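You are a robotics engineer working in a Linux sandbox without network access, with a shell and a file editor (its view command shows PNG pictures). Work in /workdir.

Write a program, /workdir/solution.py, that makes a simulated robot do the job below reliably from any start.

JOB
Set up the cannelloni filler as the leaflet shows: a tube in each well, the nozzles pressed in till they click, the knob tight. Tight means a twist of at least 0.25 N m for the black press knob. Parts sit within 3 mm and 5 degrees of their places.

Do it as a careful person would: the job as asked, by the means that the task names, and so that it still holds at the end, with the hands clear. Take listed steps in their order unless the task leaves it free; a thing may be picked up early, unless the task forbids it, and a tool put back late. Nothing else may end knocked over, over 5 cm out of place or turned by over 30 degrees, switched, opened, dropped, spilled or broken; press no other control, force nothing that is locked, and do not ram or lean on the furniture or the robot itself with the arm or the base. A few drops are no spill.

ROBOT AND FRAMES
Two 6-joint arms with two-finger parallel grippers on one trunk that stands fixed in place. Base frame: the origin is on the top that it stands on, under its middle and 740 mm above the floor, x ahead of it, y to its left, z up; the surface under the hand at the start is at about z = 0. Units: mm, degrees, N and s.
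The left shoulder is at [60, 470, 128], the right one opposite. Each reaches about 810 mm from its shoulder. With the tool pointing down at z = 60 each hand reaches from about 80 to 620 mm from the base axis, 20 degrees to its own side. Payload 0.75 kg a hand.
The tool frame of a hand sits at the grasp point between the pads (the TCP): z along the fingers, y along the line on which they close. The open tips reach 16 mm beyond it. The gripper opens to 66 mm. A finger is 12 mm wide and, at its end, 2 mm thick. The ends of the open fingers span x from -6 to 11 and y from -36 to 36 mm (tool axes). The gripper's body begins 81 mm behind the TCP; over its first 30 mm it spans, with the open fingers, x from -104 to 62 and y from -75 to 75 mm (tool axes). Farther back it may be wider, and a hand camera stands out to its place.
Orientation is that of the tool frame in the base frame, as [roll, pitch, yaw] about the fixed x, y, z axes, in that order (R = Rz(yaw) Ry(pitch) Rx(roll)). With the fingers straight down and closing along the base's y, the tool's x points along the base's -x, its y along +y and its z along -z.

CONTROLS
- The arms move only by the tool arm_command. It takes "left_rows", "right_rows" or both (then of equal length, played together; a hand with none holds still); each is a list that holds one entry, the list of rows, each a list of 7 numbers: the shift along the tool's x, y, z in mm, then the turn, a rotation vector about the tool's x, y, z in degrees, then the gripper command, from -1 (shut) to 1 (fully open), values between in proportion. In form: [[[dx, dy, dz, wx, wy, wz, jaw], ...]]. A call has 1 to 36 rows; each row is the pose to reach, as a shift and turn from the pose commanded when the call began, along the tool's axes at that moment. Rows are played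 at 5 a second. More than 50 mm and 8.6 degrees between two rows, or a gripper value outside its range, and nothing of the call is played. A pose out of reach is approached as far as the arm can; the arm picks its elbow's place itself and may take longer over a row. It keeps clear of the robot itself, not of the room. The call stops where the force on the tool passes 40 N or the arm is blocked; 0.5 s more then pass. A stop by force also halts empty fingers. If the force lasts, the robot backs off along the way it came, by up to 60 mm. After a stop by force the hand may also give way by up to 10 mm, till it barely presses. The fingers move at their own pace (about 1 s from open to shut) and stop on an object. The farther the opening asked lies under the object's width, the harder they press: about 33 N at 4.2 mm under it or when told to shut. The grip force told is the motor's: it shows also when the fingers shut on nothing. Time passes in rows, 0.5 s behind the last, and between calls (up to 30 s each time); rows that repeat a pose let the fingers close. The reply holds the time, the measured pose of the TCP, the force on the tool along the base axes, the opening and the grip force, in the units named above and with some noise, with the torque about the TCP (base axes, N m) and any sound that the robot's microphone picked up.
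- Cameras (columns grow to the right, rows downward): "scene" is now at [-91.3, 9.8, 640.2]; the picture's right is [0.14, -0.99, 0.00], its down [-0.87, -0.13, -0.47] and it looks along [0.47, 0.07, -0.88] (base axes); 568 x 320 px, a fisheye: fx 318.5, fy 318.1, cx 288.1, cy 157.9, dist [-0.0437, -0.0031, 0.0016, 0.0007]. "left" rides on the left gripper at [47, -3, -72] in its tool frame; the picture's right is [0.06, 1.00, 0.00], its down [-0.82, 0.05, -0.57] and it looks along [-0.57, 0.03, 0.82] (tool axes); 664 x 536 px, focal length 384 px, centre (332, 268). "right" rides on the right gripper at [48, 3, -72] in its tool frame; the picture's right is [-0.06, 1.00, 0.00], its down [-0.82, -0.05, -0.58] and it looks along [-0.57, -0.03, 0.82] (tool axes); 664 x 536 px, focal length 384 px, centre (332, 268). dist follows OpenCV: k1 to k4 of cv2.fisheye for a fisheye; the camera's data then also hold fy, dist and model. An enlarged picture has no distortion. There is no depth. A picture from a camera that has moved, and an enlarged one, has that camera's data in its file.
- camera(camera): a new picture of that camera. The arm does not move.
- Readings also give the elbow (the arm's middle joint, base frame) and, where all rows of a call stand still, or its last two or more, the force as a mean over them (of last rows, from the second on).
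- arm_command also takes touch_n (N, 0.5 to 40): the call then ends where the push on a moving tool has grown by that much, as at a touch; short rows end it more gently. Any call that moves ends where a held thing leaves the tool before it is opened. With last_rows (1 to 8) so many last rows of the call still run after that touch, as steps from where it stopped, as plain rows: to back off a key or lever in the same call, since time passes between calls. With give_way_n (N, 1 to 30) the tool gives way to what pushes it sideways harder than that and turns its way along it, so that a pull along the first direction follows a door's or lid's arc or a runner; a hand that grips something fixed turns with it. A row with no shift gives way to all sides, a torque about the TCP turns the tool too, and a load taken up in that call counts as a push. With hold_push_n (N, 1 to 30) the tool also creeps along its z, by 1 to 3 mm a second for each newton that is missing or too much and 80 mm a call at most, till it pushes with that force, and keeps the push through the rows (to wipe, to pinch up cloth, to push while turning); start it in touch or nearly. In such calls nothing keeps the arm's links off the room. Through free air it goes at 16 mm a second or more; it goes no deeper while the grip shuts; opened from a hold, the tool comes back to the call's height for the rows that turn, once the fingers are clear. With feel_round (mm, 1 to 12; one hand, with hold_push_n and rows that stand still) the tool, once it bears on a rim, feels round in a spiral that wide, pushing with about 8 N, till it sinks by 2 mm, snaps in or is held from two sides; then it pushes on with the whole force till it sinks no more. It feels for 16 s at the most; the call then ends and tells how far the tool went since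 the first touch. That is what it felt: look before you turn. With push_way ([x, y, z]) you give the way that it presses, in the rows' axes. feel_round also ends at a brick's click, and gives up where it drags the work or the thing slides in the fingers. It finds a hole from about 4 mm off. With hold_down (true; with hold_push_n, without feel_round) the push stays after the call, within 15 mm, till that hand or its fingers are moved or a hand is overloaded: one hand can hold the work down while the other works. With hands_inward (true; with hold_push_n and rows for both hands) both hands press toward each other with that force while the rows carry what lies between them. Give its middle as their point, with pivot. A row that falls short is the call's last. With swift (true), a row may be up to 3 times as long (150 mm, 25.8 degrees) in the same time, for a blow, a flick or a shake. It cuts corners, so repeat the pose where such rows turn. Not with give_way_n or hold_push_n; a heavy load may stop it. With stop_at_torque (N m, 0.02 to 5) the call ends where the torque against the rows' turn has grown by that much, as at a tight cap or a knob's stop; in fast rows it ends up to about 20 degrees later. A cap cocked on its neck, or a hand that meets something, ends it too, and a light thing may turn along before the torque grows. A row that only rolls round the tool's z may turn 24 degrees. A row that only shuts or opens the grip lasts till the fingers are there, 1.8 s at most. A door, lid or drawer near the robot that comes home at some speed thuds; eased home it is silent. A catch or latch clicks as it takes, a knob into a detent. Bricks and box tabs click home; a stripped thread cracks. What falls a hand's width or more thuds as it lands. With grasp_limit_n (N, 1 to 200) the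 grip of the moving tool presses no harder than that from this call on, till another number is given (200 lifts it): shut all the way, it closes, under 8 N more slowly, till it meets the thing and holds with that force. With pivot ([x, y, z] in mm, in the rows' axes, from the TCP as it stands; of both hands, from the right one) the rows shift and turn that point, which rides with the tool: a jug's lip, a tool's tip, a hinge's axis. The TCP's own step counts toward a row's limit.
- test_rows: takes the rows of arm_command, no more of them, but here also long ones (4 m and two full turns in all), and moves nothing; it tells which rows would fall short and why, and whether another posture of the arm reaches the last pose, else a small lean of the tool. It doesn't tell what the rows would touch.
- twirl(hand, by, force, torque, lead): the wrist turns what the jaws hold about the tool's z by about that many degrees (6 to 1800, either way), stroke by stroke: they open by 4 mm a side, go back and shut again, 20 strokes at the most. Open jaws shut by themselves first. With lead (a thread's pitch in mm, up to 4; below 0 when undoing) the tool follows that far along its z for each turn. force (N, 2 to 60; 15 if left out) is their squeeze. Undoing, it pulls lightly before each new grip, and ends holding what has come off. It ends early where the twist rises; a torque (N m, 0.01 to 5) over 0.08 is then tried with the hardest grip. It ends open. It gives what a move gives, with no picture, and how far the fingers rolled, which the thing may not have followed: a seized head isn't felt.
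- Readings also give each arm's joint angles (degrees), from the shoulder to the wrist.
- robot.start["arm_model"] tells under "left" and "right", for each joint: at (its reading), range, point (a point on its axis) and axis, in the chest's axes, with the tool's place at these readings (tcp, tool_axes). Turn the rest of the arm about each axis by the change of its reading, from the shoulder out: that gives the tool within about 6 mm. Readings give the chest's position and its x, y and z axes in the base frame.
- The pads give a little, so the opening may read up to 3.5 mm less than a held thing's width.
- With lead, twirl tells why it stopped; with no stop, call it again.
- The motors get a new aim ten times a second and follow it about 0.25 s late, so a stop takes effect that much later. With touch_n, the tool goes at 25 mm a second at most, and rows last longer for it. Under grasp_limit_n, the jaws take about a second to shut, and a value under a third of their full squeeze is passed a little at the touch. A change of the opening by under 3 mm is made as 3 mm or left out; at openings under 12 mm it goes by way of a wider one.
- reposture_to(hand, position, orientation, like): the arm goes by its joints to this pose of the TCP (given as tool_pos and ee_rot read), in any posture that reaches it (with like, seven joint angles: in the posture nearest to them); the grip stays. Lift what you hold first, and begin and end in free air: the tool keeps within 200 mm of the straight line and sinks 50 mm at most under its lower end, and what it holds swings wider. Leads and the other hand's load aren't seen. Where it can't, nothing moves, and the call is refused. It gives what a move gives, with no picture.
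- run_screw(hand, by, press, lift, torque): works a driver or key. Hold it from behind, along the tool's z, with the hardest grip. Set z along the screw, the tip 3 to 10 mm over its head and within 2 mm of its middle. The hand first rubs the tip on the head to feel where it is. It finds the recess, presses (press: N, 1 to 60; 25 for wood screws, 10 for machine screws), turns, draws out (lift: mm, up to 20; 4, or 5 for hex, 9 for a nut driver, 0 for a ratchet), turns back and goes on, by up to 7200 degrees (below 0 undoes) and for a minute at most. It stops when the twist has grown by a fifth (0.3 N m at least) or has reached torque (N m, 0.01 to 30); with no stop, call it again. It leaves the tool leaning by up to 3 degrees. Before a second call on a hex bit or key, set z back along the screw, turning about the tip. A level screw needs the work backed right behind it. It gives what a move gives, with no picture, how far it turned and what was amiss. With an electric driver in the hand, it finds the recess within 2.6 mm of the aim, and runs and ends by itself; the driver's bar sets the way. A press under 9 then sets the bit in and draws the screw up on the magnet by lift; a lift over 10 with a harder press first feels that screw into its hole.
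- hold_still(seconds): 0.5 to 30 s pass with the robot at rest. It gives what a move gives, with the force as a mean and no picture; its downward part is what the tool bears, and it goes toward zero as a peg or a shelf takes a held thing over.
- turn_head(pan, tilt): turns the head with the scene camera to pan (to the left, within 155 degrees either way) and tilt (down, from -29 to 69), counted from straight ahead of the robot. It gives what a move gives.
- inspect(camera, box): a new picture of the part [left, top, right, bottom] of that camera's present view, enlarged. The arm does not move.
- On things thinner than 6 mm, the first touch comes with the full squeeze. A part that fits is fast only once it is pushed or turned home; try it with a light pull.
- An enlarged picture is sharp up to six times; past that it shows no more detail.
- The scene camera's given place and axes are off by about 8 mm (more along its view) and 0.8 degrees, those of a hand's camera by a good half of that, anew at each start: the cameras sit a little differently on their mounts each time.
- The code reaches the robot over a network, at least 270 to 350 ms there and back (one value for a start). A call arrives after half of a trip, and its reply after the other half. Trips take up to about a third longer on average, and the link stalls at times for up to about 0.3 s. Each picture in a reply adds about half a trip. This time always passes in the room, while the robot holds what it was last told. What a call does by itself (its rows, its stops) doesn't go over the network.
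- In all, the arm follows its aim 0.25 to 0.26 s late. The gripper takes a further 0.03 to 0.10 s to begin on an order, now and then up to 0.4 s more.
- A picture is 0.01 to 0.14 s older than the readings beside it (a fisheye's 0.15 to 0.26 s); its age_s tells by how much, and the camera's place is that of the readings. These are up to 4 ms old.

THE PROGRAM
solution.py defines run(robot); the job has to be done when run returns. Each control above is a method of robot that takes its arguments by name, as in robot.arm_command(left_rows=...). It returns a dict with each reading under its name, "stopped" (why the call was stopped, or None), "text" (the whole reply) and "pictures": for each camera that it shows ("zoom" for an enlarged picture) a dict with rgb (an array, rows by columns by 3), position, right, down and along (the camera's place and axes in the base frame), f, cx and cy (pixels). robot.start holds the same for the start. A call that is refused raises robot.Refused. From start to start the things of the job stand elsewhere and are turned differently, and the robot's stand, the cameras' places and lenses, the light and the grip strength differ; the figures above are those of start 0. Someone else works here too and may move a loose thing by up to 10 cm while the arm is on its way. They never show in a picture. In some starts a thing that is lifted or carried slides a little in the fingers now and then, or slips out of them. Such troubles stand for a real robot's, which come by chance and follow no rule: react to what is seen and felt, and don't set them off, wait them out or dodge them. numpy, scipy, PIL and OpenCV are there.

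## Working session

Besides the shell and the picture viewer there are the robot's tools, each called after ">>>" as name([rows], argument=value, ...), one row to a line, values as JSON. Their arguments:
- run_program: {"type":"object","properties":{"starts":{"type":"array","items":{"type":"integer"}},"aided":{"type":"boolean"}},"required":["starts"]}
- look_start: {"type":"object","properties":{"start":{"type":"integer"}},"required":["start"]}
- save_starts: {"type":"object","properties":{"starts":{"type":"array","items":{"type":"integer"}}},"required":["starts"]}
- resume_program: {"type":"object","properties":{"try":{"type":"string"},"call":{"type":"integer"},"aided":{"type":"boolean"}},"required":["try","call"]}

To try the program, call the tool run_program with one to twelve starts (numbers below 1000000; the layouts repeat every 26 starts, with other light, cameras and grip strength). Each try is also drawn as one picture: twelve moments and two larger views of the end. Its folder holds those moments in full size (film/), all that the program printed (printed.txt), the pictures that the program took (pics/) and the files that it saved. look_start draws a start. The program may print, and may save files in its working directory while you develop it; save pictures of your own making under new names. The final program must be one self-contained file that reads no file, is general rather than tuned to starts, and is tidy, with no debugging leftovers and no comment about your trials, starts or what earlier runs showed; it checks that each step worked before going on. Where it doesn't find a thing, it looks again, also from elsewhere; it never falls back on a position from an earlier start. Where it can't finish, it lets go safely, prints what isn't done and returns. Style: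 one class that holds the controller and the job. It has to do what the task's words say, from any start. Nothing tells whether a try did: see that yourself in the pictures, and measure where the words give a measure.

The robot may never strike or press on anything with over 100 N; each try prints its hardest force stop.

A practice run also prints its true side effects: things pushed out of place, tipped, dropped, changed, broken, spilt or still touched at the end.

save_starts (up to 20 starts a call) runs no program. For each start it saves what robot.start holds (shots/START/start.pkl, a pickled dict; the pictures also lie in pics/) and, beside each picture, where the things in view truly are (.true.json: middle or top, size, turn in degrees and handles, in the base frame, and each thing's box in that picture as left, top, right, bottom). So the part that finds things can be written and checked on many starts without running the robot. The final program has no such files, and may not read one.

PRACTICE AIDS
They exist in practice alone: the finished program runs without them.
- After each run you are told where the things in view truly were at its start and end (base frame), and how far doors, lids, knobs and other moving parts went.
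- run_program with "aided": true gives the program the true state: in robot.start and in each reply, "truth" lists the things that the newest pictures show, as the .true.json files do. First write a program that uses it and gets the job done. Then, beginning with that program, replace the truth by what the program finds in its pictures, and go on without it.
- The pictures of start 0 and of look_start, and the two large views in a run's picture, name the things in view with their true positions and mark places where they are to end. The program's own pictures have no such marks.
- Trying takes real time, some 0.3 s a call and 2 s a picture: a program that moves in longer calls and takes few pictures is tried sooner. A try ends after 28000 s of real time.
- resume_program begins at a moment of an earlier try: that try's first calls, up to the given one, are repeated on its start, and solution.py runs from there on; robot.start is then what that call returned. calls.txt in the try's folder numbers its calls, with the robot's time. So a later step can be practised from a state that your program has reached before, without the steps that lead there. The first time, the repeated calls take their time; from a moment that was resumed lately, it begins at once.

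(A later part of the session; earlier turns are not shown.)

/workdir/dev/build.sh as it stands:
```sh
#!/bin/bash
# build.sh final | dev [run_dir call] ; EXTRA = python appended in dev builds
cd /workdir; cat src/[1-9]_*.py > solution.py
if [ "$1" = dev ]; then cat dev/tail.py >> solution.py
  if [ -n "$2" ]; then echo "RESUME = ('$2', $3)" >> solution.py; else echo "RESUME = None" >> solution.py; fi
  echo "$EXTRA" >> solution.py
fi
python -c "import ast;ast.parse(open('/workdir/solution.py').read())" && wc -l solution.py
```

```bash
cd /workdir && sed -n 331,700p src/5_job.py
```

```text
        return True

    def is_down(self, arm, seat):
        self.measure_grip(arm, self.hand_view(arm))
        return arm.held.pose[Z, 3] - seat[Z, 3] < 4.5

    def press(self, arm, seat, true_seat):
        """Pushes the held nozzle home till it clicks, and leaves it over its tube: the disc turns with it."""
        if not self.lower(arm, seat):
            return False
        foot, rest, aside = inverse(arm.grip)[:3, 3], arm.order, 0.0
        round_ = np.cross([0, 0, 1], seat[:3, 3] - self.base.pose[:3, 3]) / WELL_CIRCLE
        for force in (7, 12, 16, 20, 23, 26, 29, 31, 33, 35):
            if 'snap' in self.sounds or norm(self.reply[arm.hand + '_ft_force']) > 32:
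                break
            aside = np.clip(aside + 1.2 * round_ @ (true_seat[:3, 3] - apply(self.tool(arm), foot)), -7, 7)
            self.push(arm, foot, aside * round_ - [0, 0, force], rest)
        self.push(arm, foot, np.zeros(3), rest)
        if 'snap' not in self.sounds:
            return False
        for _ in range(4):
            self.trim(arm)
            place = apply(self.tool(arm), foot)
            error = round_ @ (true_seat[:3, 3] - place)
            if abs(error) < 0.9:
                break
            self.nudge(arm, foot, place + error * round_)
        return True

    def square(self, arm):
        """Turns the disc by the held, seated barrel till its nozzles stand over the wells."""
        for _ in range(5):
            disc = self.measure_disc(self.hand_view(arm), rim=False)
            if abs(self.skew(disc)) < 1.1:
                break
            self.trim(arm)
            self.glide(arm, disc @ turn(Z, -self.skew(disc)) @ shift(z=-1) @ inverse(disc) @ self.tool(arm), 3.0)

    def let_go(self, arm):
        thing = arm.held
        thing.pose, arm.held = self.tool(arm) @ inverse(arm.grip), None
        self.set_jaws(arm, PARTS[thing.kind].width + 9)
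        self.glide(arm, self.tool(arm, arm.goal) @ shift(z=-STANDOFF), 10.0)

    def check(self, arm, thing, seat, anchor, slot):
        """Looks whether a part that was let go sits in its place. The barrel has to be seen whole for that."""
        limits, square = [4.5, 4, 4], True
        if thing.kind == 'barrel':
            options = self.viewpoints(arm, apply(seat, thing.shape.middle), (190, 220, 250), 20)
            self.travel(arm, options[norm(options - arm.goal, axis=1).argmin()], FULL_OPENING)
        view = self.hand_view(arm)
        if thing.kind == 'barrel':
            disc = self.measure_disc(view, rim=False)
            seat, limits, square = disc @ slot, [3, 2.6, 3], abs(self.skew(disc)) < 2.5
        fit = locate(self.without(view, thing), thing.shape, seat, seat, [1.5, 1.5, 2.5, 1, 1, 2], blur=1.2)
        if fit.share < 0.7:
            wider = locate(self.without(view, thing), thing.shape, seat, seat, [5, 5, 8, 8, 8, 5], blur=2.0, tries=8000)
            fit = wider if wider.share > fit.share + 0.12 else fit
        errors = np.array([norm(fit.change[:2]), abs(fit.change[Z]), norm(fit.change[3:5])])
        thing.pose = fit.pose
        thing.placed = thing.kind == 'nozzle' or bool(fit.share > 0.48 and (errors < limits).all() and square)
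        if not thing.placed:
            if fit.share < 0.6:
                self.forget(thing)
            raise RuntimeError('the %s is not in its place' % thing.kind)
        if thing.kind == 'nozzle':
            self.measure_anchor(view, anchor)
        thing.pose = anchor.pose @ slot @ turn(Z, fit.change[5])

    def lay(self, arm, spots):
        """Sets the held part down on the table, at the handiest of the spots."""
        thing = arm.held
        places = (np.array(spots)[:, None] @ turn(Z, AZIMUTHS)).reshape(-1, 4, 4)
        cost = self.pick_effort(arm, thing.kind, places @ arm.grip, 4.0)
        if not np.isfinite(cost.min()):
            raise RuntimeError('the %s cannot be set down as it is held' % thing.kind)
        spot = places[cost.argmin()]
        self.travel(arm, self.solve(arm, shift(z=25) @ spot @ arm.grip))
        self.measure_grip(arm, self.hand_view(arm))
        middle, target = apply(inverse(arm.grip), thing.shape.middle), apply(spot, thing.shape.middle)
        self.trim(arm)
        self.glide(arm, shift(z=7) @ spot @ arm.grip, 8.0)
        self.trim(arm)
        self.nudge(arm, middle, target - [0, 0, 1])
        self.let_go(arm)
        thing.pose = shift(*(apply(thing.pose, thing.shape.middle) - target)[:2]) @ spot
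        if not at_rest(thing.shape, spot):
            self.forget(thing)
            self.search()

    # ---- Tightening the knob.

    def over_knob(self, arm, knob):
        """The tool's pose round the knob with the wrist wound back, and as nearly along the rod as the arm reaches."""
        point = apply(knob.pose, [0, 0, PARTS['knob'].height])
        x, y, _ = point - shoulder(arm.hand)
        leans = turn(Z, np.degrees(np.arctan2(y, x))) @ turn(Y, 180 - np.arange(0, 6, 0.25))
        q = self.solve(arm, shift(*point) @ leans @ shift(*-AXLE))
        q[:, 5] = arm.offset[5] - SIDE[arm.hand] * STROKE / 2
        return self.tool(arm, q[np.argmax(joint_margin(q - arm.offset) > 0)])

    def roll(self, arm, angle, step, **options):
        """Turns the tool about its axis, clockwise as seen from behind, by about step degrees a row."""
        change = SIDE[arm.hand] * angle * np.eye(6)[5]
        arm.goal = arm.goal + change
        self.send(arm, arm.order + np.linspace(0, 1, 2 + int(abs(angle) / step))[1:, None] * change, **options)

    def measure_knob(self, arm, knob):
        view = self.without(self.hand_view(arm), knob, self.base)
        fits = [locate(view, knob.shape, knob.pose @ turn(Z, spin), knob.pose, [1.2, 1.2, 1.5, 0.4, 0.4, 5], blur=1.2, tries=600)
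                for spin in (0, 15, 30)]
        fit = max(fits, key=lambda fit: fit.merit)
        if fit.share < 0.45:
            raise RuntimeError('the knob is not to be seen on the rod')
        knob.pose = shift(*fit.pose[:3, 3]) @ turn(Z, untwist(fit.pose)[5])

    def torque(self, arm):
        return self.reply[arm.hand + '_wrist_torque'][Z]

    def wound(self, arm):
        """How far the wrist is turned clockwise from its middle."""
        return SIDE[arm.hand] * self.reading(arm)[5]

    def snug(self, arm):
        """Turns the knob on in small steps while it resists, and tells whether it came tight."""
        self.set_jaws(arm, 0.0, grasp_limit_n=200)
        easy = 0
        while easy < 4 and self.wound(arm) < 160:
            self.roll(arm, 3.5, 2)
            if self.torque(arm) > KNOB_TWIST:
                return True
            easy = easy + 1 if self.torque(arm) < 0.14 else 0
        self.set_jaws(arm, 0.0, grasp_limit_n=KNOB_SQUEEZE)
        return False

    def stroke(self, arm):
        """Grips the knob, turns it through the wrist's range and lets go. Tells whether it came tight."""
        self.set_jaws(arm, 0.0, grasp_limit_n=KNOB_SQUEEZE)
        if not self.holds(arm, self.the('knob')):
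            raise RuntimeError('the fingers missed the knob')
        self.nudge(arm, AXLE, apply(self.tool(arm, arm.goal), AXLE) - [0, 0, 1])
        tight = False
        for _ in range(8):
            if tight or self.wound(arm) > STROKE / 2 - 8:
                break
            self.roll(arm, min(STROKE / 2 - self.wound(arm), STROKE / 2), 7, stop_at_torque=0.14)
            tight = bool(self.reply['stopped'] or self.torque(arm) > 0.18) and self.snug(arm)
        self.relax(arm)
        self.set_jaws(arm, PARTS['knob'].width + PARTS['knob'].slack)
        return tight

    def tighten(self):
        """Runs the knob down the rod, stroke by stroke, till it is tight on the piston."""
        knob, part = self.the('knob'), PARTS['knob']
        arm = min(self.arms, key=lambda arm: norm(shoulder(arm.hand) - knob.pose[:3, 3]))
        self.travel(arm, self.solve(arm, self.over_knob(arm, knob) @ shift(x=-30, z=-15)), part.width + part.slack)
        for _ in range(14):
            self.measure_knob(arm, knob)
            tool = self.over_knob(arm, knob)
            error = apply(tool, AXLE) - apply(self.tool(arm), AXLE)
            if norm(error[:2]) > 1.8 or abs(error[Z]) > 3.5 or tilt_of(inverse(tool) @ self.tool(arm)) > 1.5:
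                self.glide(arm, tool, 8.0)
                self.settle(arm, AXLE, apply(tool, AXLE), 1.5, 4.0)
            self.relax(arm)
            tight = self.stroke(arm)
            if tight:
                break
            for angle in [-STROKE / 4 - self.wound(arm) / 2] * 2:
                self.roll(arm, angle, 20)
        self.measure_knob(arm, knob)
        self.follow(arm, self.raised(arm, arm.goal, 35), 10.0)
        self.tight = tight and knob.pose[Z, 3] < KNOB_DOWN + 3
        if not self.tight:
            raise RuntimeError('the knob does not come down tight')

    # ---- The steps.

    def remaining(self, kind):
        return SHAPES[kind].count - sum(thing.kind == kind and thing.placed for thing in self.things)

    def advance(self, kind):
        """Brings one part to its place, or to where it can be taken better."""
        if not self.loose(kind):
            self.search()
        if not self.loose(kind):
            self.vain_searches += 1
            raise RuntimeError('no %s is to be found' % kind)
        plan = self.early_plan(kind) or self.plan(kind)
        if not plan:
            self.snags = []
            raise RuntimeError('no way to take a %s' % kind)
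        if self.pick(plan):
            if plan.slot is None:
                self.lay(plan.arm, [plan.spot])
            else:
                self.put(plan.arm, plan.slot)

    def back_off(self, arm):
        """Relieves an arm and draws it out of a tight spot."""
        if arm.held and not self.holds(arm, arm.held):
            arm.held.pose = self.tool(arm) @ inverse(arm.grip)
            self.forget(arm.held)
            arm.held = None
        arm.goal, arm.bias = self.joints(arm), np.zeros(6)
        if arm.held:
            self.lift(arm)
        elif self.clearance(arm, arm.goal[None], self.width(arm))[0][0] < 15:
            if self.width(arm) > 2 and arm.opening < self.width(arm) + 4:
                self.set_jaws(arm, min(self.width(arm) + 9, FULL_OPENING))
            self.glide(arm, self.tool(arm) @ shift(z=-STANDOFF), 10.0)

    def empty_hand(self, arm):
        self.back_off(arm)
        if arm.held:
            self.lay(arm, self.free_spots(arm.held.kind, arm.held))

    def set_down(self, arm):
        """Lowers the held part onto whatever lies under it, and lets go."""
        for _ in range(30):
            target = shift(z=-10) @ self.tool(arm, arm.goal)
            self.glide(arm, target, 4.0)
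            if self.tool(arm)[Z, 3] > target[Z, 3] + 6:
                break
        self.let_go(arm)

    def recover(self):
        """Empties the hands after a setback and looks over the table again."""
        self.snags += [(arm, self.tool(arm)) for arm in self.arms if not self.parked(arm)]
        for arm in self.arms:
            self.empty_hand(arm)
        if self.ready:
            self.search()

    def to_do(self):
        """The steps that aren't done yet, in their order."""
        return ['preparing'] * (not self.ready) + [kind for kind in STEPS if self.remaining(kind)] + ['tightening'] * (not self.tight)

    def attempt(self, action, *arguments):
        """Tells whether an action went through without a setback."""
        try:
            action(*arguments)
        except (RuntimeError, self.robot.Refused) as setback:
            print('Setback: %s.' % setback)
            return False
        return True

    def take(self, step):
        if step == 'preparing':
            self.prepare()
        elif step == 'tightening':
            self.tighten()
        else:
            self.advance(step)

    def finish(self):
        """Leaves both hands open, empty and clear of the work."""
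        for arm in self.arms:
            if arm.held and not self.attempt(self.empty_hand, arm):
                self.attempt(self.set_down, arm)
            for _ in range(2):
                if self.attempt(self.park, arm):
                    break
                self.attempt(self.back_off, arm)

    def work(self):
        tries, setbacks, upset = Counter(), Counter(), False
        while self.to_do():
            step = self.to_do()[0]
            if setbacks[step] > 9 or tries[step] > 40 or self.vain_searches > 3:
                break
            upset = not ((not upset or self.attempt(self.recover)) and self.attempt(self.take, step))
            tries[step] += 1
            setbacks[step] += upset
        self.finish()
        left = ['%d %s' % (self.remaining(step), step) if step in STEPS else step for step in self.to_do()]
        print('Not done: %s.' % ', '.join(left) if left else 'The filler is set up.')


def run(robot):
    Filler(robot).work()
```

```bash
cd /workdir && bash dev/build.sh dev && tail -5 solution.py
```

```text
1956 solution.py
SKIP = (); SEED = 0; HOVER = {}
_remaining = Filler.remaining
Dev.remaining = lambda self, kind: 0 if kind in SKIP else _remaining(self, kind)
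RESUME = None
```

>>> run_program(starts=[78,79,80,81,82,83,84,85,86,87,88,90], aided=true)

```text
start 78: the program ran to its end; ended at 1295 s after 553 calls; force stops 0; side effects: none; picture: runs/031_start78/film.png
truly, at the start (base frame, mm): cannelloni tube middle [188.0, 134.0, 45.0], turned 156.0 degrees; cannelloni tube middle [390.0, 163.0, 45.0], turned -98.0 degrees; cannelloni tube middle [125.0, 296.0, 45.0], turned -52.0 degrees; cannelloni tube middle [294.0, 418.0, 45.0], turned -144.0 degrees; cannelloni tube middle [296.0, 527.0, 45.0], turned 85.0 degrees; cannelloni tube middle [188.0, 242.0, 45.0], turned 108.0 degrees; black spacer sleeve middle [163.0, -34.0, 48.0], turned 61.0 degrees; white nozzle disc middle [412.0, 295.0, 15.0], turned -95.0 degrees; clear barrel middle [286.0, -401.0, 28.0], turned 29.0 degrees; blue piston middle [435.0, -215.0, 20.0], turned -89.0 degrees; red nozzle middle [108.0, -78.0, 10.0], turned 87.0 degrees; red nozzle middle [486.0, -81.0, 10.0], turned -120.0 degrees; red nozzle middle [483.0, -431.0, 10.0], turned 107.0 degrees; red nozzle middle [554.0, -361.0, 10.0], turned -42.0 degrees; red nozzle middle [303.0, -271.0, 10.0], turned -156.0 degrees; red nozzle middle [181.0, -185.0, 10.0], turned -56.0 degrees
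truly, at the end (base frame, mm): cannelloni tube middle [281.0, -15.0, 59.0], turned -161.0 degrees; cannelloni tube middle [282.0, 35.0, 59.0], turned -68.0 degrees; black spacer sleeve middle [325.0, 9.0, 62.0], turned -179.0 degrees; white nozzle disc middle [325.0, 10.0, 125.0], turned -90.0 degrees; clear barrel middle [325.0, 10.0, 145.0], turned -92.0 degrees; blue piston middle [325.0, 10.0, 160.0], turned -24.0 degrees; red nozzle middle [282.0, 35.0, 111.0], turned 160.0 degrees; red nozzle middle [368.0, 34.0, 111.0], turned 82.0 degrees; red nozzle middle [281.0, -15.0, 111.0], turned -151.0 degrees; red nozzle middle [325.0, -40.0, 111.0], turned -59.0 degrees; red nozzle middle [368.0, -16.0, 111.0], turned -45.0 degrees; red nozzle middle [325.0, 60.0, 111.0], turned 71.0 degrees; black press knob middle [325.0, 10.0, 189.0], turned 82.0 degrees; nozzle block middle [265.0, -190.0, 17.0], turned -90.0 degrees
[553] The filler is set up.
[553] placed 17 cpu 91 wall 1558

start 79: the program ran to its end; ended at 1167 s after 509 calls; force stops 0; side effects: none; picture: runs/031_start79/film.png
truly, at the start (base frame, mm): cannelloni tube middle [79.0, -54.0, 45.0], turned 173.0 degrees; cannelloni tube middle [312.0, 338.0, 45.0], turned -42.0 degrees; cannelloni tube middle [156.0, 302.0, 45.0], turned -57.0 degrees; cannelloni tube middle [461.0, 287.0, 45.0], turned -176.0 degrees; cannelloni tube middle [255.0, 75.0, 45.0], turned -121.0 degrees; cannelloni tube middle [283.0, 155.0, 45.0], turned -162.0 degrees; black spacer sleeve middle [467.0, -11.0, 48.0], turned 44.0 degrees; white nozzle disc middle [418.0, 157.0, 15.0], turned -90.0 degrees; clear barrel middle [303.0, -600.0, 28.0], turned 115.0 degrees; blue piston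 middle [413.0, -285.0, 20.0], turned -157.0 degrees; red nozzle middle [164.0, 10.0, 10.0], turned 86.0 degrees; red nozzle middle [162.0, -381.0, 10.0], turned 85.0 degrees; red nozzle middle [80.0, -199.0, 10.0], turned -80.0 degrees; red nozzle middle [356.0, -413.0, 10.0], turned 116.0 degrees; red nozzle middle [131.0, -136.0, 10.0], turned 156.0 degrees; red nozzle middle [136.0, -203.0, 10.0], turned -64.0 degrees
truly, at the end (base frame, mm): cannelloni tube middle [280.0, -65.0, 59.0], turned -23.0 degrees; cannelloni tube middle [325.0, -40.0, 59.0], turned 41.0 degrees; cannelloni tube middle [281.0, -116.0, 59.0], turned -77.0 degrees; white nozzle disc middle [325.0, -90.0, 125.0], turned -31.0 degrees; clear barrel middle [326.0, -90.0, 145.0], turned 97.0 degrees; blue piston middle [325.0, -90.0, 160.0], turned 172.0 degrees; red nozzle middle [326.0, -40.0, 111.0], turned 88.0 degrees; red nozzle middle [368.0, -116.0, 111.0], turned -102.0 degrees; red nozzle middle [369.0, -66.0, 111.0], turned 61.0 degrees; red nozzle middle [324.0, -140.0, 111.0], turned -61.0 degrees; red nozzle middle [282.0, -64.0, 111.0], turned 134.0 degrees; red nozzle middle [281.0, -114.0, 111.0], turned -150.0 degrees; black press knob middle [325.0, -90.0, 189.0], turned -11.0 degrees; nozzle block middle [265.0, -290.0, 17.0], turned -90.0 degrees; filler foot middle [325.0, -90.0, 99.0], turned -90.0 degrees
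[184] Setback: the left arm was stopped: stopped in row 6 (left hand): the held thing left the tool; the commanded pose is now the measured one.
[349] Setback: the right arm was stopped: stopped in row 11 (right hand): the held thing left the tool; the commanded pose is now the measured one.
[509] The filler is set up.
[509] placed 17 cpu 96 wall 1398

start 80: the program ran to its end; ended at 1231 s after 523 calls; force stops 0; side effects: none; picture: runs/031_start80/film.png
truly, at the start (base frame, mm): cannelloni tube middle [421.0, 455.0, 45.0], turned -173.0 degrees; cannelloni tube middle [187.0, 211.0, 45.0], turned -168.0 degrees; cannelloni tube middle [360.0, 436.0, 45.0], turned 127.0 degrees; cannelloni tube middle [268.0, 380.0, 45.0], turned 0.0 degrees; cannelloni tube middle [278.0, 536.0, 45.0], turned -109.0 degrees; cannelloni tube middle [280.0, 180.0, 45.0], turned 109.0 degrees; black spacer sleeve middle [486.0, 53.0, 48.0], turned 136.0 degrees; white nozzle disc middle [470.0, 255.0, 15.0], turned -82.0 degrees; clear barrel middle [446.0, -449.0, 28.0], turned -125.0 degrees; blue piston middle [441.0, -235.0, 20.0], turned -85.0 degrees; red nozzle middle [107.0, 11.0, 10.0], turned 170.0 degrees; red nozzle middle [194.0, -41.0, 10.0], turned -30.0 degrees; red nozzle middle [156.0, 65.0, 10.0], turned -66.0 degrees; red nozzle middle [150.0, -113.0, 10.0], turned -2.0 degrees; red nozzle middle [463.0, -113.0, 10.0], turned 68.0 degrees; red nozzle middle [97.0, -192.0, 10.0], turned 11.0 degrees
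truly, at the end (base frame, mm): cannelloni tube middle [280.0, -14.0, 59.0], turned 92.0 degrees; cannelloni tube middle [281.0, 35.0, 59.0], turned 98.0 degrees; white nozzle disc middle [325.0, 11.0, 125.0], turned -89.0 degrees; clear barrel middle [325.0, 12.0, 145.0], turned 19.0 degrees; blue piston middle [325.0, 11.0, 160.0], turned -20.0 degrees; red nozzle middle [325.0, 61.0, 111.0], turned 78.0 degrees; red nozzle middle [326.0, -39.0, 111.0], turned -70.0 degrees; red nozzle middle [282.0, -15.0, 111.0], turned -156.0 degrees; red nozzle middle [369.0, -14.0, 111.0], turned -39.0 degrees; red nozzle middle [282.0, 35.0, 111.0], turned 149.0 degrees; black press knob middle [325.0, 10.0, 189.0], turned 144.0 degrees; nozzle block middle [265.0, -190.0, 17.0], turned -90.0 degrees
[523] The filler is set up.
[523] placed 17 cpu 83 wall 1381

start 81: the program ran to its end; ended at 1212 s after 542 calls; force stops 0; side effects: none; picture: runs/031_start81/film.png
truly, at the start (base frame, mm): cannelloni tube middle [297.0, 184.0, 45.0], turned -29.0 degrees; cannelloni tube middle [487.0, 285.0, 45.0], turned 92.0 degrees; cannelloni tube middle [153.0, 366.0, 45.0], turned -111.0 degrees; cannelloni tube middle [208.0, 269.0, 45.0], turned -135.0 degrees; cannelloni tube middle [375.0, 354.0, 45.0], turned 83.0 degrees; cannelloni tube middle [191.0, 49.0, 45.0], turned 81.0 degrees; black spacer sleeve middle [227.0, 189.0, 48.0], turned -63.0 degrees; white nozzle disc middle [425.0, 149.0, 15.0], turned -85.0 degrees; clear barrel middle [271.0, -490.0, 28.0], turned -70.0 degrees; blue piston middle [409.0, -282.0, 20.0], turned -89.0 degrees; red nozzle middle [142.0, -204.0, 10.0], turned 167.0 degrees; red nozzle middle [515.0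, -459.0, 10.0], turned 50.0 degrees; red nozzle middle [162.0, -286.0, 10.0], turned 167.0 degrees; red nozzle middle [477.0, 12.0, 10.0], turned 43.0 degrees; red nozzle middle [295.0, 67.0, 10.0], turned 83.0 degrees; red nozzle middle [543.0, -342.0, 10.0], turned -85.0 degrees
truly, at the end (base frame, mm): cannelloni tube middle [325.0, -39.0, 59.0], turned 63.0 degrees; cannelloni tube middle [280.0, -65.0, 59.0], turned -72.0 degrees; cannelloni tube middle [282.0, -116.0, 59.0], turned -16.0 degrees; white nozzle disc middle [325.0, -90.0, 125.0], turned -151.0 degrees; clear barrel middle [326.0, -90.0, 145.0], turned 167.0 degrees; blue piston middle [326.0, -90.0, 160.0], turned -109.0 degrees; red nozzle middle [324.0, -140.0, 111.0], turned -77.0 degrees; red nozzle middle [368.0, -116.0, 111.0], turned -81.0 degrees; red nozzle middle [281.0, -114.0, 111.0], turned -157.0 degrees; red nozzle middle [282.0, -64.0, 111.0], turned 101.0 degrees; red nozzle middle [326.0, -40.0, 111.0], turned 93.0 degrees; red nozzle middle [369.0, -66.0, 111.0], turned 67.0 degrees; black press knob middle [325.0, -90.0, 189.0], turned -51.0 degrees; nozzle block middle [265.0, -290.0, 17.0], turned -90.0 degrees; filler foot middle [325.0, -90.0, 99.0], turned -90.0 degrees
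[542] The filler is set up.
[542] placed 17 cpu 89 wall 1437

start 82: the program ran to its end; ended at 1953 s after 679 calls; force stops 0; side effects: none; picture: runs/031_start82/film.png
truly, at the start (base frame, mm): cannelloni tube middle [128.0, 173.0, 45.0], turned -30.0 degrees; cannelloni tube middle [397.0, 416.0, 45.0], turned 9.0 degrees; cannelloni tube middle [191.0, 478.0, 45.0], turned 30.0 degrees; cannelloni tube middle [216.0, 388.0, 45.0], turned 91.0 degrees; cannelloni tube middle [447.0, 135.0, 45.0], turned 174.0 degrees; cannelloni tube middle [194.0, 229.0, 45.0], turned -132.0 degrees; black spacer sleeve middle [265.0, 400.0, 48.0], turned -96.0 degrees; white nozzle disc middle [445.0, 245.0, 15.0], turned -90.0 degrees; clear barrel middle [295.0, -464.0, 28.0], turned -41.0 degrees; blue piston middle [431.0, -262.0, 20.0], turned -74.0 degrees; red nozzle middle [177.0, 130.0, 10.0], turned -107.0 degrees; red nozzle middle [135.0, -184.0, 10.0], turned -95.0 degrees; red nozzle middle [386.0, -126.0, 10.0], turned -98.0 degrees; red nozzle middle [157.0, -107.0, 10.0], turned -55.0 degrees; red nozzle middle [459.0, 51.0, 10.0], turned 149.0 degrees; red nozzle middle [500.0, -57.0, 10.0], turned 98.0 degrees
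truly, at the end (base frame, mm): cannelloni tube middle [324.0, 59.0, 59.0], turned 172.0 degrees; cannelloni tube middle [282.0, 36.0, 59.0], turned -178.0 degrees; cannelloni tube middle [282.0, -14.0, 59.0], turned -146.0 degrees; cannelloni tube middle [325.0, -41.0, 59.0], turned -70.0 degrees; cannelloni tube middle [369.0, 35.0, 59.0], turned -119.0 degrees; black spacer sleeve middle [324.0, 10.0, 62.0], turned 65.0 degrees; white nozzle disc middle [325.0, 10.0, 125.0], turned -88.0 degrees; clear barrel middle [295.0, -464.0, 28.0], turned -41.0 degrees; blue piston middle [431.0, -262.0, 20.0], turned -74.0 degrees; red nozzle middle [324.0, 60.0, 111.0], turned 61.0 degrees; red nozzle middle [368.0, 36.0, 111.0], turned 71.0 degrees; red nozzle middle [148.0, 62.0, 22.0], turned -125.0 degrees; red nozzle middle [327.0, -40.0, 111.0], turned -50.0 degrees; red nozzle middle [283.0, -16.0, 111.0], turned -133.0 degrees; red nozzle middle [369.0, -14.0, 111.0], turned -53.0 degrees; black press knob middle [540.0, -417.0, 10.0], turned 92.0 degrees
[304] Setback: the right arm was stopped: stopped in row 30 (right hand): the held thing left the tool; the commanded pose is now the measured one.
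[346] Setback: the nozzle is not where it was.
[388] Setback: the nozzle is not where it was.
[437] Setback: the nozzle is not where it was.
[521] Setback: no nozzle is to be found.
[527] Setback: the nozzle is not where it was.
[613] Setback: no nozzle is to be found.
[619] Setback: the nozzle is not where it was.
[670] Setback: something is in the way of the fingers.
[678] Setback: the nozzle is not where it was.
[679] Not done: 1 nozzle, 1 barrel, 1 piston, 1 knob, tightening.
[679] placed 13 cpu 213 wall 1515

start 83: the program ran to its end; ended at 1220 s after 520 calls; force stops 0; side effects: none; picture: runs/031_start83/film.png
truly, at the start (base frame, mm): cannelloni tube middle [308.0, 113.0, 45.0], turned 180.0 degrees; cannelloni tube middle [166.0, 31.0, 45.0], turned -140.0 degrees; cannelloni tube middle [177.0, -53.0, 45.0], turned -126.0 degrees; cannelloni tube middle [216.0, 121.0, 45.0], turned -170.0 degrees; cannelloni tube middle [402.0, 308.0, 45.0], turned 1.0 degrees; cannelloni tube middle [144.0, 161.0, 45.0], turned -41.0 degrees; black spacer sleeve middle [502.0, 308.0, 48.0], turned 63.0 degrees; white nozzle disc middle [421.0, 172.0, 15.0], turned -92.0 degrees; clear barrel middle [430.0, -573.0, 28.0], turned 74.0 degrees; blue piston middle [412.0, -295.0, 20.0], turned -66.0 degrees; red nozzle middle [79.0, -320.0, 10.0], turned 126.0 degrees; red nozzle middle [93.0, -260.0, 10.0], turned -129.0 degrees; red nozzle middle [172.0, -153.0, 10.0], turned -35.0 degrees; red nozzle middle [387.0, 39.0, 10.0], turned -13.0 degrees; red nozzle middle [145.0, -317.0, 10.0], turned 100.0 degrees; red nozzle middle [154.0, -229.0, 10.0], turned 148.0 degrees
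truly, at the end (base frame, mm): cannelloni tube middle [282.0, -116.0, 59.0], turned -87.0 degrees; cannelloni tube middle [368.0, -114.0, 59.0], turned -147.0 degrees; cannelloni tube middle [325.0, -140.0, 59.0], turned -155.0 degrees; cannelloni tube middle [282.0, -65.0, 59.0], turned -132.0 degrees; cannelloni tube middle [325.0, -41.0, 59.0], turned 19.0 degrees; white nozzle disc middle [325.0, -90.0, 125.0], turned 150.0 degrees; clear barrel middle [325.0, -89.0, 145.0], turned -68.0 degrees; blue piston middle [324.0, -90.0, 160.0], turned -86.0 degrees; red nozzle middle [281.0, -65.0, 111.0], turned -152.0 degrees; red nozzle middle [325.0, -40.0, 111.0], turned 64.0 degrees; red nozzle middle [368.0, -115.0, 111.0], turned -51.0 degrees; red nozzle middle [281.0, -115.0, 111.0], turned -148.0 degrees; red nozzle middle [368.0, -65.0, 111.0], turned 128.0 degrees; red nozzle middle [325.0, -140.0, 111.0], turned -79.0 degrees; black press knob middle [325.0, -90.0, 189.0], turned -66.0 degrees; nozzle block middle [265.0, -290.0, 17.0], turned -90.0 degrees
[520] The filler is set up.
[520] placed 17 cpu 89 wall 1392

start 84: the program ran to its end; ended at 1376 s after 598 calls; force stops 0; side effects: none; picture: runs/031_start84/film.png
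truly, at the start (base frame, mm): cannelloni tube middle [245.0, 228.0, 45.0], turned -26.0 degrees; cannelloni tube middle [115.0, -116.0, 45.0], turned 5.0 degrees; cannelloni tube middle [249.0, 293.0, 45.0], turned -150.0 degrees; cannelloni tube middle [378.0, 55.0, 45.0], turned 100.0 degrees; cannelloni tube middle [299.0, 114.0, 45.0], turned -50.0 degrees; cannelloni tube middle [490.0, -4.0, 45.0], turned 131.0 degrees; black spacer sleeve middle [418.0, 125.0, 48.0], turned -109.0 degrees; white nozzle disc middle [492.0, 278.0, 15.0], turned -7.0 degrees; clear barrel middle [319.0, -525.0, 28.0], turned -163.0 degrees; blue piston middle [443.0, -277.0, 20.0], turned 77.0 degrees; red nozzle middle [85.0, -247.0, 10.0], turned -165.0 degrees; red nozzle middle [260.0, 48.0, 10.0], turned -26.0 degrees; red nozzle middle [189.0, -114.0, 10.0], turned -172.0 degrees; red nozzle middle [463.0, -105.0, 10.0], turned 148.0 degrees; red nozzle middle [136.0, -332.0, 10.0], turned -161.0 degrees; red nozzle middle [469.0, -443.0, 10.0], turned 31.0 degrees
truly, at the end (base frame, mm): cannelloni tube middle [282.0, -116.0, 59.0], turned 67.0 degrees; cannelloni tube middle [369.0, -114.0, 59.0], turned -49.0 degrees; cannelloni tube middle [283.0, -65.0, 59.0], turned -105.0 degrees; cannelloni tube middle [325.0, -141.0, 59.0], turned -164.0 degrees; cannelloni tube middle [369.0, -66.0, 59.0], turned -18.0 degrees; cannelloni tube middle [326.0, -40.0, 59.0], turned 53.0 degrees; black spacer sleeve middle [326.0, -90.0, 62.0], turned -36.0 degrees; white nozzle disc middle [325.0, -90.0, 125.0], turned -150.0 degrees; clear barrel middle [324.0, -89.0, 145.0], turned 46.0 degrees; blue piston middle [325.0, -89.0, 160.0], turned 66.0 degrees; red nozzle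 middle [325.0, -140.0, 111.0], turned -50.0 degrees; red nozzle middle [369.0, -65.0, 111.0], turned 68.0 degrees; red nozzle middle [325.0, -40.0, 111.0], turned 117.0 degrees; red nozzle middle [281.0, -114.0, 111.0], turned -145.0 degrees; red nozzle middle [282.0, -64.0, 111.0], turned 146.0 degrees; black press knob middle [325.0, -90.0, 189.0], turned -65.0 degrees
[16] Setback: the filler's base is not in sight.
[241] Setback: the left arm was stopped: stopped in row 4 (left hand): the held thing left the tool; the commanded pose is now the measured one.
[598] The filler is set up.
[598] placed 17 cpu 125 wall 1542

start 85: the program ran to its end; ended at 1269 s after 538 calls; force stops 0; side effects: none; picture: runs/031_start85/film.png
truly, at the start (base frame, mm): cannelloni tube middle [370.0, 54.0, 45.0], turned 155.0 degrees; cannelloni tube middle [200.0, 58.0, 45.0], turned -161.0 degrees; cannelloni tube middle [177.0, 325.0, 45.0], turned -84.0 degrees; cannelloni tube middle [214.0, 276.0, 45.0], turned 113.0 degrees; cannelloni tube middle [406.0, 280.0, 45.0], turned -42.0 degrees; cannelloni tube middle [197.0, 224.0, 45.0], turned -160.0 degrees; black spacer sleeve middle [438.0, 106.0, 48.0], turned 65.0 degrees; white nozzle disc middle [561.0, 250.0, 15.0], turned -78.0 degrees; clear barrel middle [341.0, -483.0, 28.0], turned -34.0 degrees; blue piston middle [444.0, -290.0, 20.0], turned -85.0 degrees; red nozzle middle [466.0, -49.0, 10.0], turned -43.0 degrees; red nozzle middle [69.0, -326.0, 10.0], turned 37.0 degrees; red nozzle middle [508.0, -467.0, 10.0], turned 93.0 degrees; red nozzle middle [479.0, -153.0, 10.0], turned 116.0 degrees; red nozzle middle [196.0, -127.0, 10.0], turned 8.0 degrees; red nozzle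 middle [264.0, 49.0, 10.0], turned 178.0 degrees
truly, at the end (base frame, mm): cannelloni tube middle [324.0, -140.0, 59.0], turned -118.0 degrees; cannelloni tube middle [368.0, -115.0, 59.0], turned -130.0 degrees; cannelloni tube middle [324.0, -41.0, 59.0], turned 13.0 degrees; cannelloni tube middle [281.0, -116.0, 59.0], turned -123.0 degrees; cannelloni tube middle [282.0, -65.0, 59.0], turned -99.0 degrees; white nozzle disc middle [325.0, -90.0, 125.0], turned -151.0 degrees; clear barrel middle [325.0, -89.0, 145.0], turned -147.0 degrees; blue piston middle [324.0, -90.0, 160.0], turned -102.0 degrees; red nozzle middle [369.0, -66.0, 111.0], turned 54.0 degrees; red nozzle middle [282.0, -65.0, 111.0], turned 141.0 degrees; red nozzle middle [324.0, -140.0, 111.0], turned -65.0 degrees; red nozzle middle [281.0, -115.0, 111.0], turned -150.0 degrees; red nozzle middle [368.0, -116.0, 111.0], turned -47.0 degrees; red nozzle middle [326.0, -40.0, 111.0], turned 97.0 degrees; black press knob middle [325.0, -90.0, 189.0], turned -108.0 degrees; nozzle block middle [265.0, -290.0, 17.0], turned -90.0 degrees
[538] The filler is set up.
[538] placed 17 cpu 89 wall 1483

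start 86: the program ran to its end; ended at 1277 s after 541 calls; force stops 0; side effects: none; picture: runs/031_start86/film.png
truly, at the start (base frame, mm): cannelloni tube middle [355.0, 375.0, 45.0], turned 64.0 degrees; cannelloni tube middle [412.0, 474.0, 45.0], turned 98.0 degrees; cannelloni tube middle [44.0, 236.0, 45.0], turned 160.0 degrees; cannelloni tube middle [266.0, 426.0, 45.0], turned 133.0 degrees; cannelloni tube middle [272.0, 140.0, 45.0], turned 142.0 degrees; cannelloni tube middle [455.0, 375.0, 45.0], turned -23.0 degrees; black spacer sleeve middle [272.0, 190.0, 48.0], turned -96.0 degrees; white nozzle disc middle [433.0, 234.0, 15.0], turned -91.0 degrees; clear barrel middle [236.0, -397.0, 28.0], turned 17.0 degrees; blue piston middle [443.0, -174.0, 20.0], turned -91.0 degrees; red nozzle middle [124.0, -31.0, 10.0], turned -172.0 degrees; red nozzle middle [484.0, 14.0, 10.0], turned 76.0 degrees; red nozzle middle [480.0, -293.0, 10.0], turned -7.0 degrees; red nozzle middle [168.0, -126.0, 10.0], turned -67.0 degrees; red nozzle middle [390.0, -298.0, 10.0], turned -110.0 degrees; red nozzle middle [378.0, -383.0, 10.0], turned -161.0 degrees
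truly, at the end (base frame, mm): cannelloni tube middle [326.0, -41.0, 59.0], turned -169.0 degrees; cannelloni tube middle [281.0, 35.0, 59.0], turned -50.0 degrees; cannelloni tube middle [282.0, -16.0, 59.0], turned -125.0 degrees; white nozzle disc middle [325.0, 10.0, 125.0], turned -89.0 degrees; clear barrel middle [325.0, 10.0, 145.0], turned -90.0 degrees; blue piston middle [325.0, 10.0, 160.0], turned -43.0 degrees; red nozzle middle [368.0, 35.0, 111.0], turned 49.0 degrees; red nozzle middle [326.0, -40.0, 111.0], turned -69.0 degrees; red nozzle middle [369.0, -15.0, 111.0], turned -48.0 degrees; red nozzle middle [282.0, -16.0, 111.0], turned -146.0 degrees; black press knob middle [325.0, 10.0, 189.0], turned -137.0 degrees; nozzle block middle [265.0, -190.0, 17.0], turned -90.0 degrees
[281] Setback: the nozzle is not where it was.
[541] The filler is set up.
[541] placed 17 cpu 97 wall 1472

start 87: the program ran to its end; ended at 1160 s after 536 calls; force stops 0; side effects: none; picture: runs/031_start87/film.png
truly, at the start (base frame, mm): cannelloni tube middle [149.0, 290.0, 45.0], turned 4.0 degrees; cannelloni tube middle [355.0, 120.0, 45.0], turned 91.0 degrees; cannelloni tube middle [208.0, 383.0, 45.0], turned 158.0 degrees; cannelloni tube middle [74.0, 313.0, 45.0], turned -174.0 degrees; cannelloni tube middle [306.0, 125.0, 45.0], turned 43.0 degrees; cannelloni tube middle [82.0, 12.0, 45.0], turned -153.0 degrees; black spacer sleeve middle [148.0, 146.0, 48.0], turned 107.0 degrees; white nozzle disc middle [407.0, 322.0, 15.0], turned -156.0 degrees; clear barrel middle [251.0, -502.0, 28.0], turned -43.0 degrees; blue piston middle [384.0, -247.0, 20.0], turned -88.0 degrees; red nozzle middle [36.0, -303.0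, 10.0], turned -146.0 degrees; red nozzle middle [245.0, -363.0, 10.0], turned -58.0 degrees; red nozzle middle [118.0, -350.0, 10.0], turned -55.0 degrees; red nozzle middle [89.0, -100.0, 10.0], turned -106.0 degrees; red nozzle middle [431.0, -5.0, 10.0], turned -97.0 degrees; red nozzle middle [288.0, -227.0, 10.0], turned -88.0 degrees
truly, at the end (base frame, mm): cannelloni tube middle [232.0, -15.0, 59.0], turned 94.0 degrees; cannelloni tube middle [318.0, -15.0, 59.0], turned 104.0 degrees; cannelloni tube middle [275.0, 9.0, 59.0], turned -116.0 degrees; cannelloni tube middle [230.0, -65.0, 59.0], turned 71.0 degrees; cannelloni tube middle [319.0, -65.0, 59.0], turned 150.0 degrees; cannelloni tube middle [276.0, -90.0, 59.0], turned -172.0 degrees; white nozzle disc middle [275.0, -40.0, 125.0], turned -151.0 degrees; clear barrel middle [275.0, -40.0, 145.0], turned -175.0 degrees; blue piston middle [274.0, -40.0, 160.0], turned -102.0 degrees; red nozzle middle [275.0, -90.0, 111.0], turned -69.0 degrees; red nozzle middle [232.0, -65.0, 111.0], turned -131.0 degrees; red nozzle middle [318.0, -66.0, 111.0], turned -59.0 degrees; red nozzle middle [276.0, 10.0, 111.0], turned 30.0 degrees; red nozzle middle [319.0, -16.0, 111.0], turned 43.0 degrees; red nozzle middle [232.0, -15.0, 111.0], turned 158.0 degrees; black press knob middle [275.0, -40.0, 189.0], turned -104.0 degrees
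[156] Setback: the tube is not in its place.
[536] The filler is set up.
[536] placed 17 cpu 93 wall 1433

start 88: the program ran to its end; ended at 1134 s after 499 calls; force stops 0; side effects: none; picture: runs/031_start88/film.png
truly, at the start (base frame, mm): cannelloni tube middle [250.0, 121.0, 45.0], turned 70.0 degrees; cannelloni tube middle [408.0, 51.0, 45.0], turned -21.0 degrees; cannelloni tube middle [387.0, 353.0, 45.0], turned 83.0 degrees; cannelloni tube middle [258.0, 182.0, 45.0], turned 24.0 degrees; cannelloni tube middle [449.0, -20.0, 45.0], turned 12.0 degrees; cannelloni tube middle [110.0, 86.0, 45.0], turned 10.0 degrees; black spacer sleeve middle [167.0, -179.0, 48.0], turned 132.0 degrees; white nozzle disc middle [416.0, 210.0, 15.0], turned 15.0 degrees; clear barrel middle [236.0, -539.0, 28.0], turned 89.0 degrees; blue piston middle [446.0, -273.0, 20.0], turned -96.0 degrees; red nozzle middle [301.0, -409.0, 10.0], turned -47.0 degrees; red nozzle middle [271.0, 33.0, 10.0], turned -9.0 degrees; red nozzle middle [16.0, -249.0, 10.0], turned -111.0 degrees; red nozzle middle [147.0, -251.0, 10.0], turned 140.0 degrees; red nozzle middle [334.0, -254.0, 10.0], turned 114.0 degrees; red nozzle middle [112.0, -128.0, 10.0], turned 171.0 degrees
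truly, at the end (base frame, mm): cannelloni tube middle [368.0, -65.0, 59.0], turned 110.0 degrees; cannelloni tube middle [369.0, -115.0, 59.0], turned 101.0 degrees; cannelloni tube middle [281.0, -66.0, 59.0], turned 85.0 degrees; cannelloni tube middle [281.0, -115.0, 59.0], turned 105.0 degrees; cannelloni tube middle [325.0, -141.0, 59.0], turned 53.0 degrees; cannelloni tube middle [325.0, -40.0, 59.0], turned 64.0 degrees; black spacer sleeve middle [325.0, -90.0, 62.0], turned 100.0 degrees; white nozzle disc middle [325.0, -90.0, 125.0], turned -89.0 degrees; clear barrel middle [325.0, -91.0, 145.0], turned -35.0 degrees; blue piston middle [325.0, -90.0, 160.0], turned -103.0 degrees; red nozzle middle [324.0, -40.0, 111.0], turned -150.0 degrees; red nozzle middle [368.0, -65.0, 111.0], turned 81.0 degrees; red nozzle middle [326.0, -140.0, 111.0], turned -77.0 degrees; red nozzle middle [281.0, -66.0, 111.0], turned 131.0 degrees; red nozzle middle [368.0, -115.0, 111.0], turned -49.0 degrees; red nozzle middle [282.0, -116.0, 111.0], turned -144.0 degrees
[499] The filler is set up.
[499] placed 17 cpu 84 wall 1406

start 90: the program ran to its end; ended at 1330 s after 558 calls; force stops 0; side effects: none; picture: runs/031_start90/film.png
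truly, at the start (base frame, mm): cannelloni tube middle [175.0, 151.0, 45.0], turned 114.0 degrees; cannelloni tube middle [269.0, 71.0, 45.0], turned -174.0 degrees; cannelloni tube middle [244.0, 225.0, 45.0], turned -79.0 degrees; cannelloni tube middle [118.0, 355.0, 45.0], turned 170.0 degrees; cannelloni tube middle [104.0, 39.0, 45.0], turned -144.0 degrees; cannelloni tube middle [328.0, 135.0, 45.0], turned -163.0 degrees; black spacer sleeve middle [312.0, 241.0, 48.0], turned -135.0 degrees; white nozzle disc middle [482.0, 259.0, 15.0], turned 9.0 degrees; clear barrel middle [250.0, -526.0, 28.0], turned -63.0 degrees; blue piston middle [405.0, -292.0, 20.0], turned -90.0 degrees; red nozzle middle [102.0, -166.0, 10.0], turned -60.0 degrees; red nozzle middle [204.0, 35.0, 10.0], turned 111.0 degrees; red nozzle middle [57.0, -333.0, 10.0], turned -168.0 degrees; red nozzle middle [189.0, -326.0, 10.0], turned 96.0 degrees; red nozzle middle [114.0, -280.0, 10.0], turned -168.0 degrees; red nozzle middle [84.0, -107.0, 10.0], turned 7.0 degrees
truly, at the end (base frame, mm): cannelloni tube middle [231.0, -64.0, 59.0], turned 0.0 degrees; cannelloni tube middle [232.0, -115.0, 59.0], turned -78.0 degrees; white nozzle disc middle [275.0, -90.0, 125.0], turned -90.0 degrees; clear barrel middle [275.0, -90.0, 145.0], turned -171.0 degrees; blue piston middle [275.0, -90.0, 160.0], turned -100.0 degrees; red nozzle middle [318.0, -65.0, 111.0], turned 43.0 degrees; red nozzle middle [232.0, -115.0, 111.0], turned -129.0 degrees; red nozzle middle [275.0, -40.0, 111.0], turned 110.0 degrees; red nozzle middle [275.0, -140.0, 111.0], turned -75.0 degrees; red nozzle middle [231.0, -65.0, 111.0], turned 134.0 degrees; black press knob middle [275.0, -90.0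, 189.0], turned 89.0 degrees; nozzle block middle [261.0, -290.0, 17.0], turned -94.0 degrees; leaflet middle [584.0, -91.0, 133.0], turned -90.0 degrees; filler foot middle [275.0, -90.0, 99.0], turned -90.0 degrees
[558] The filler is set up.
[558] placed 17 cpu 103 wall 1472
```

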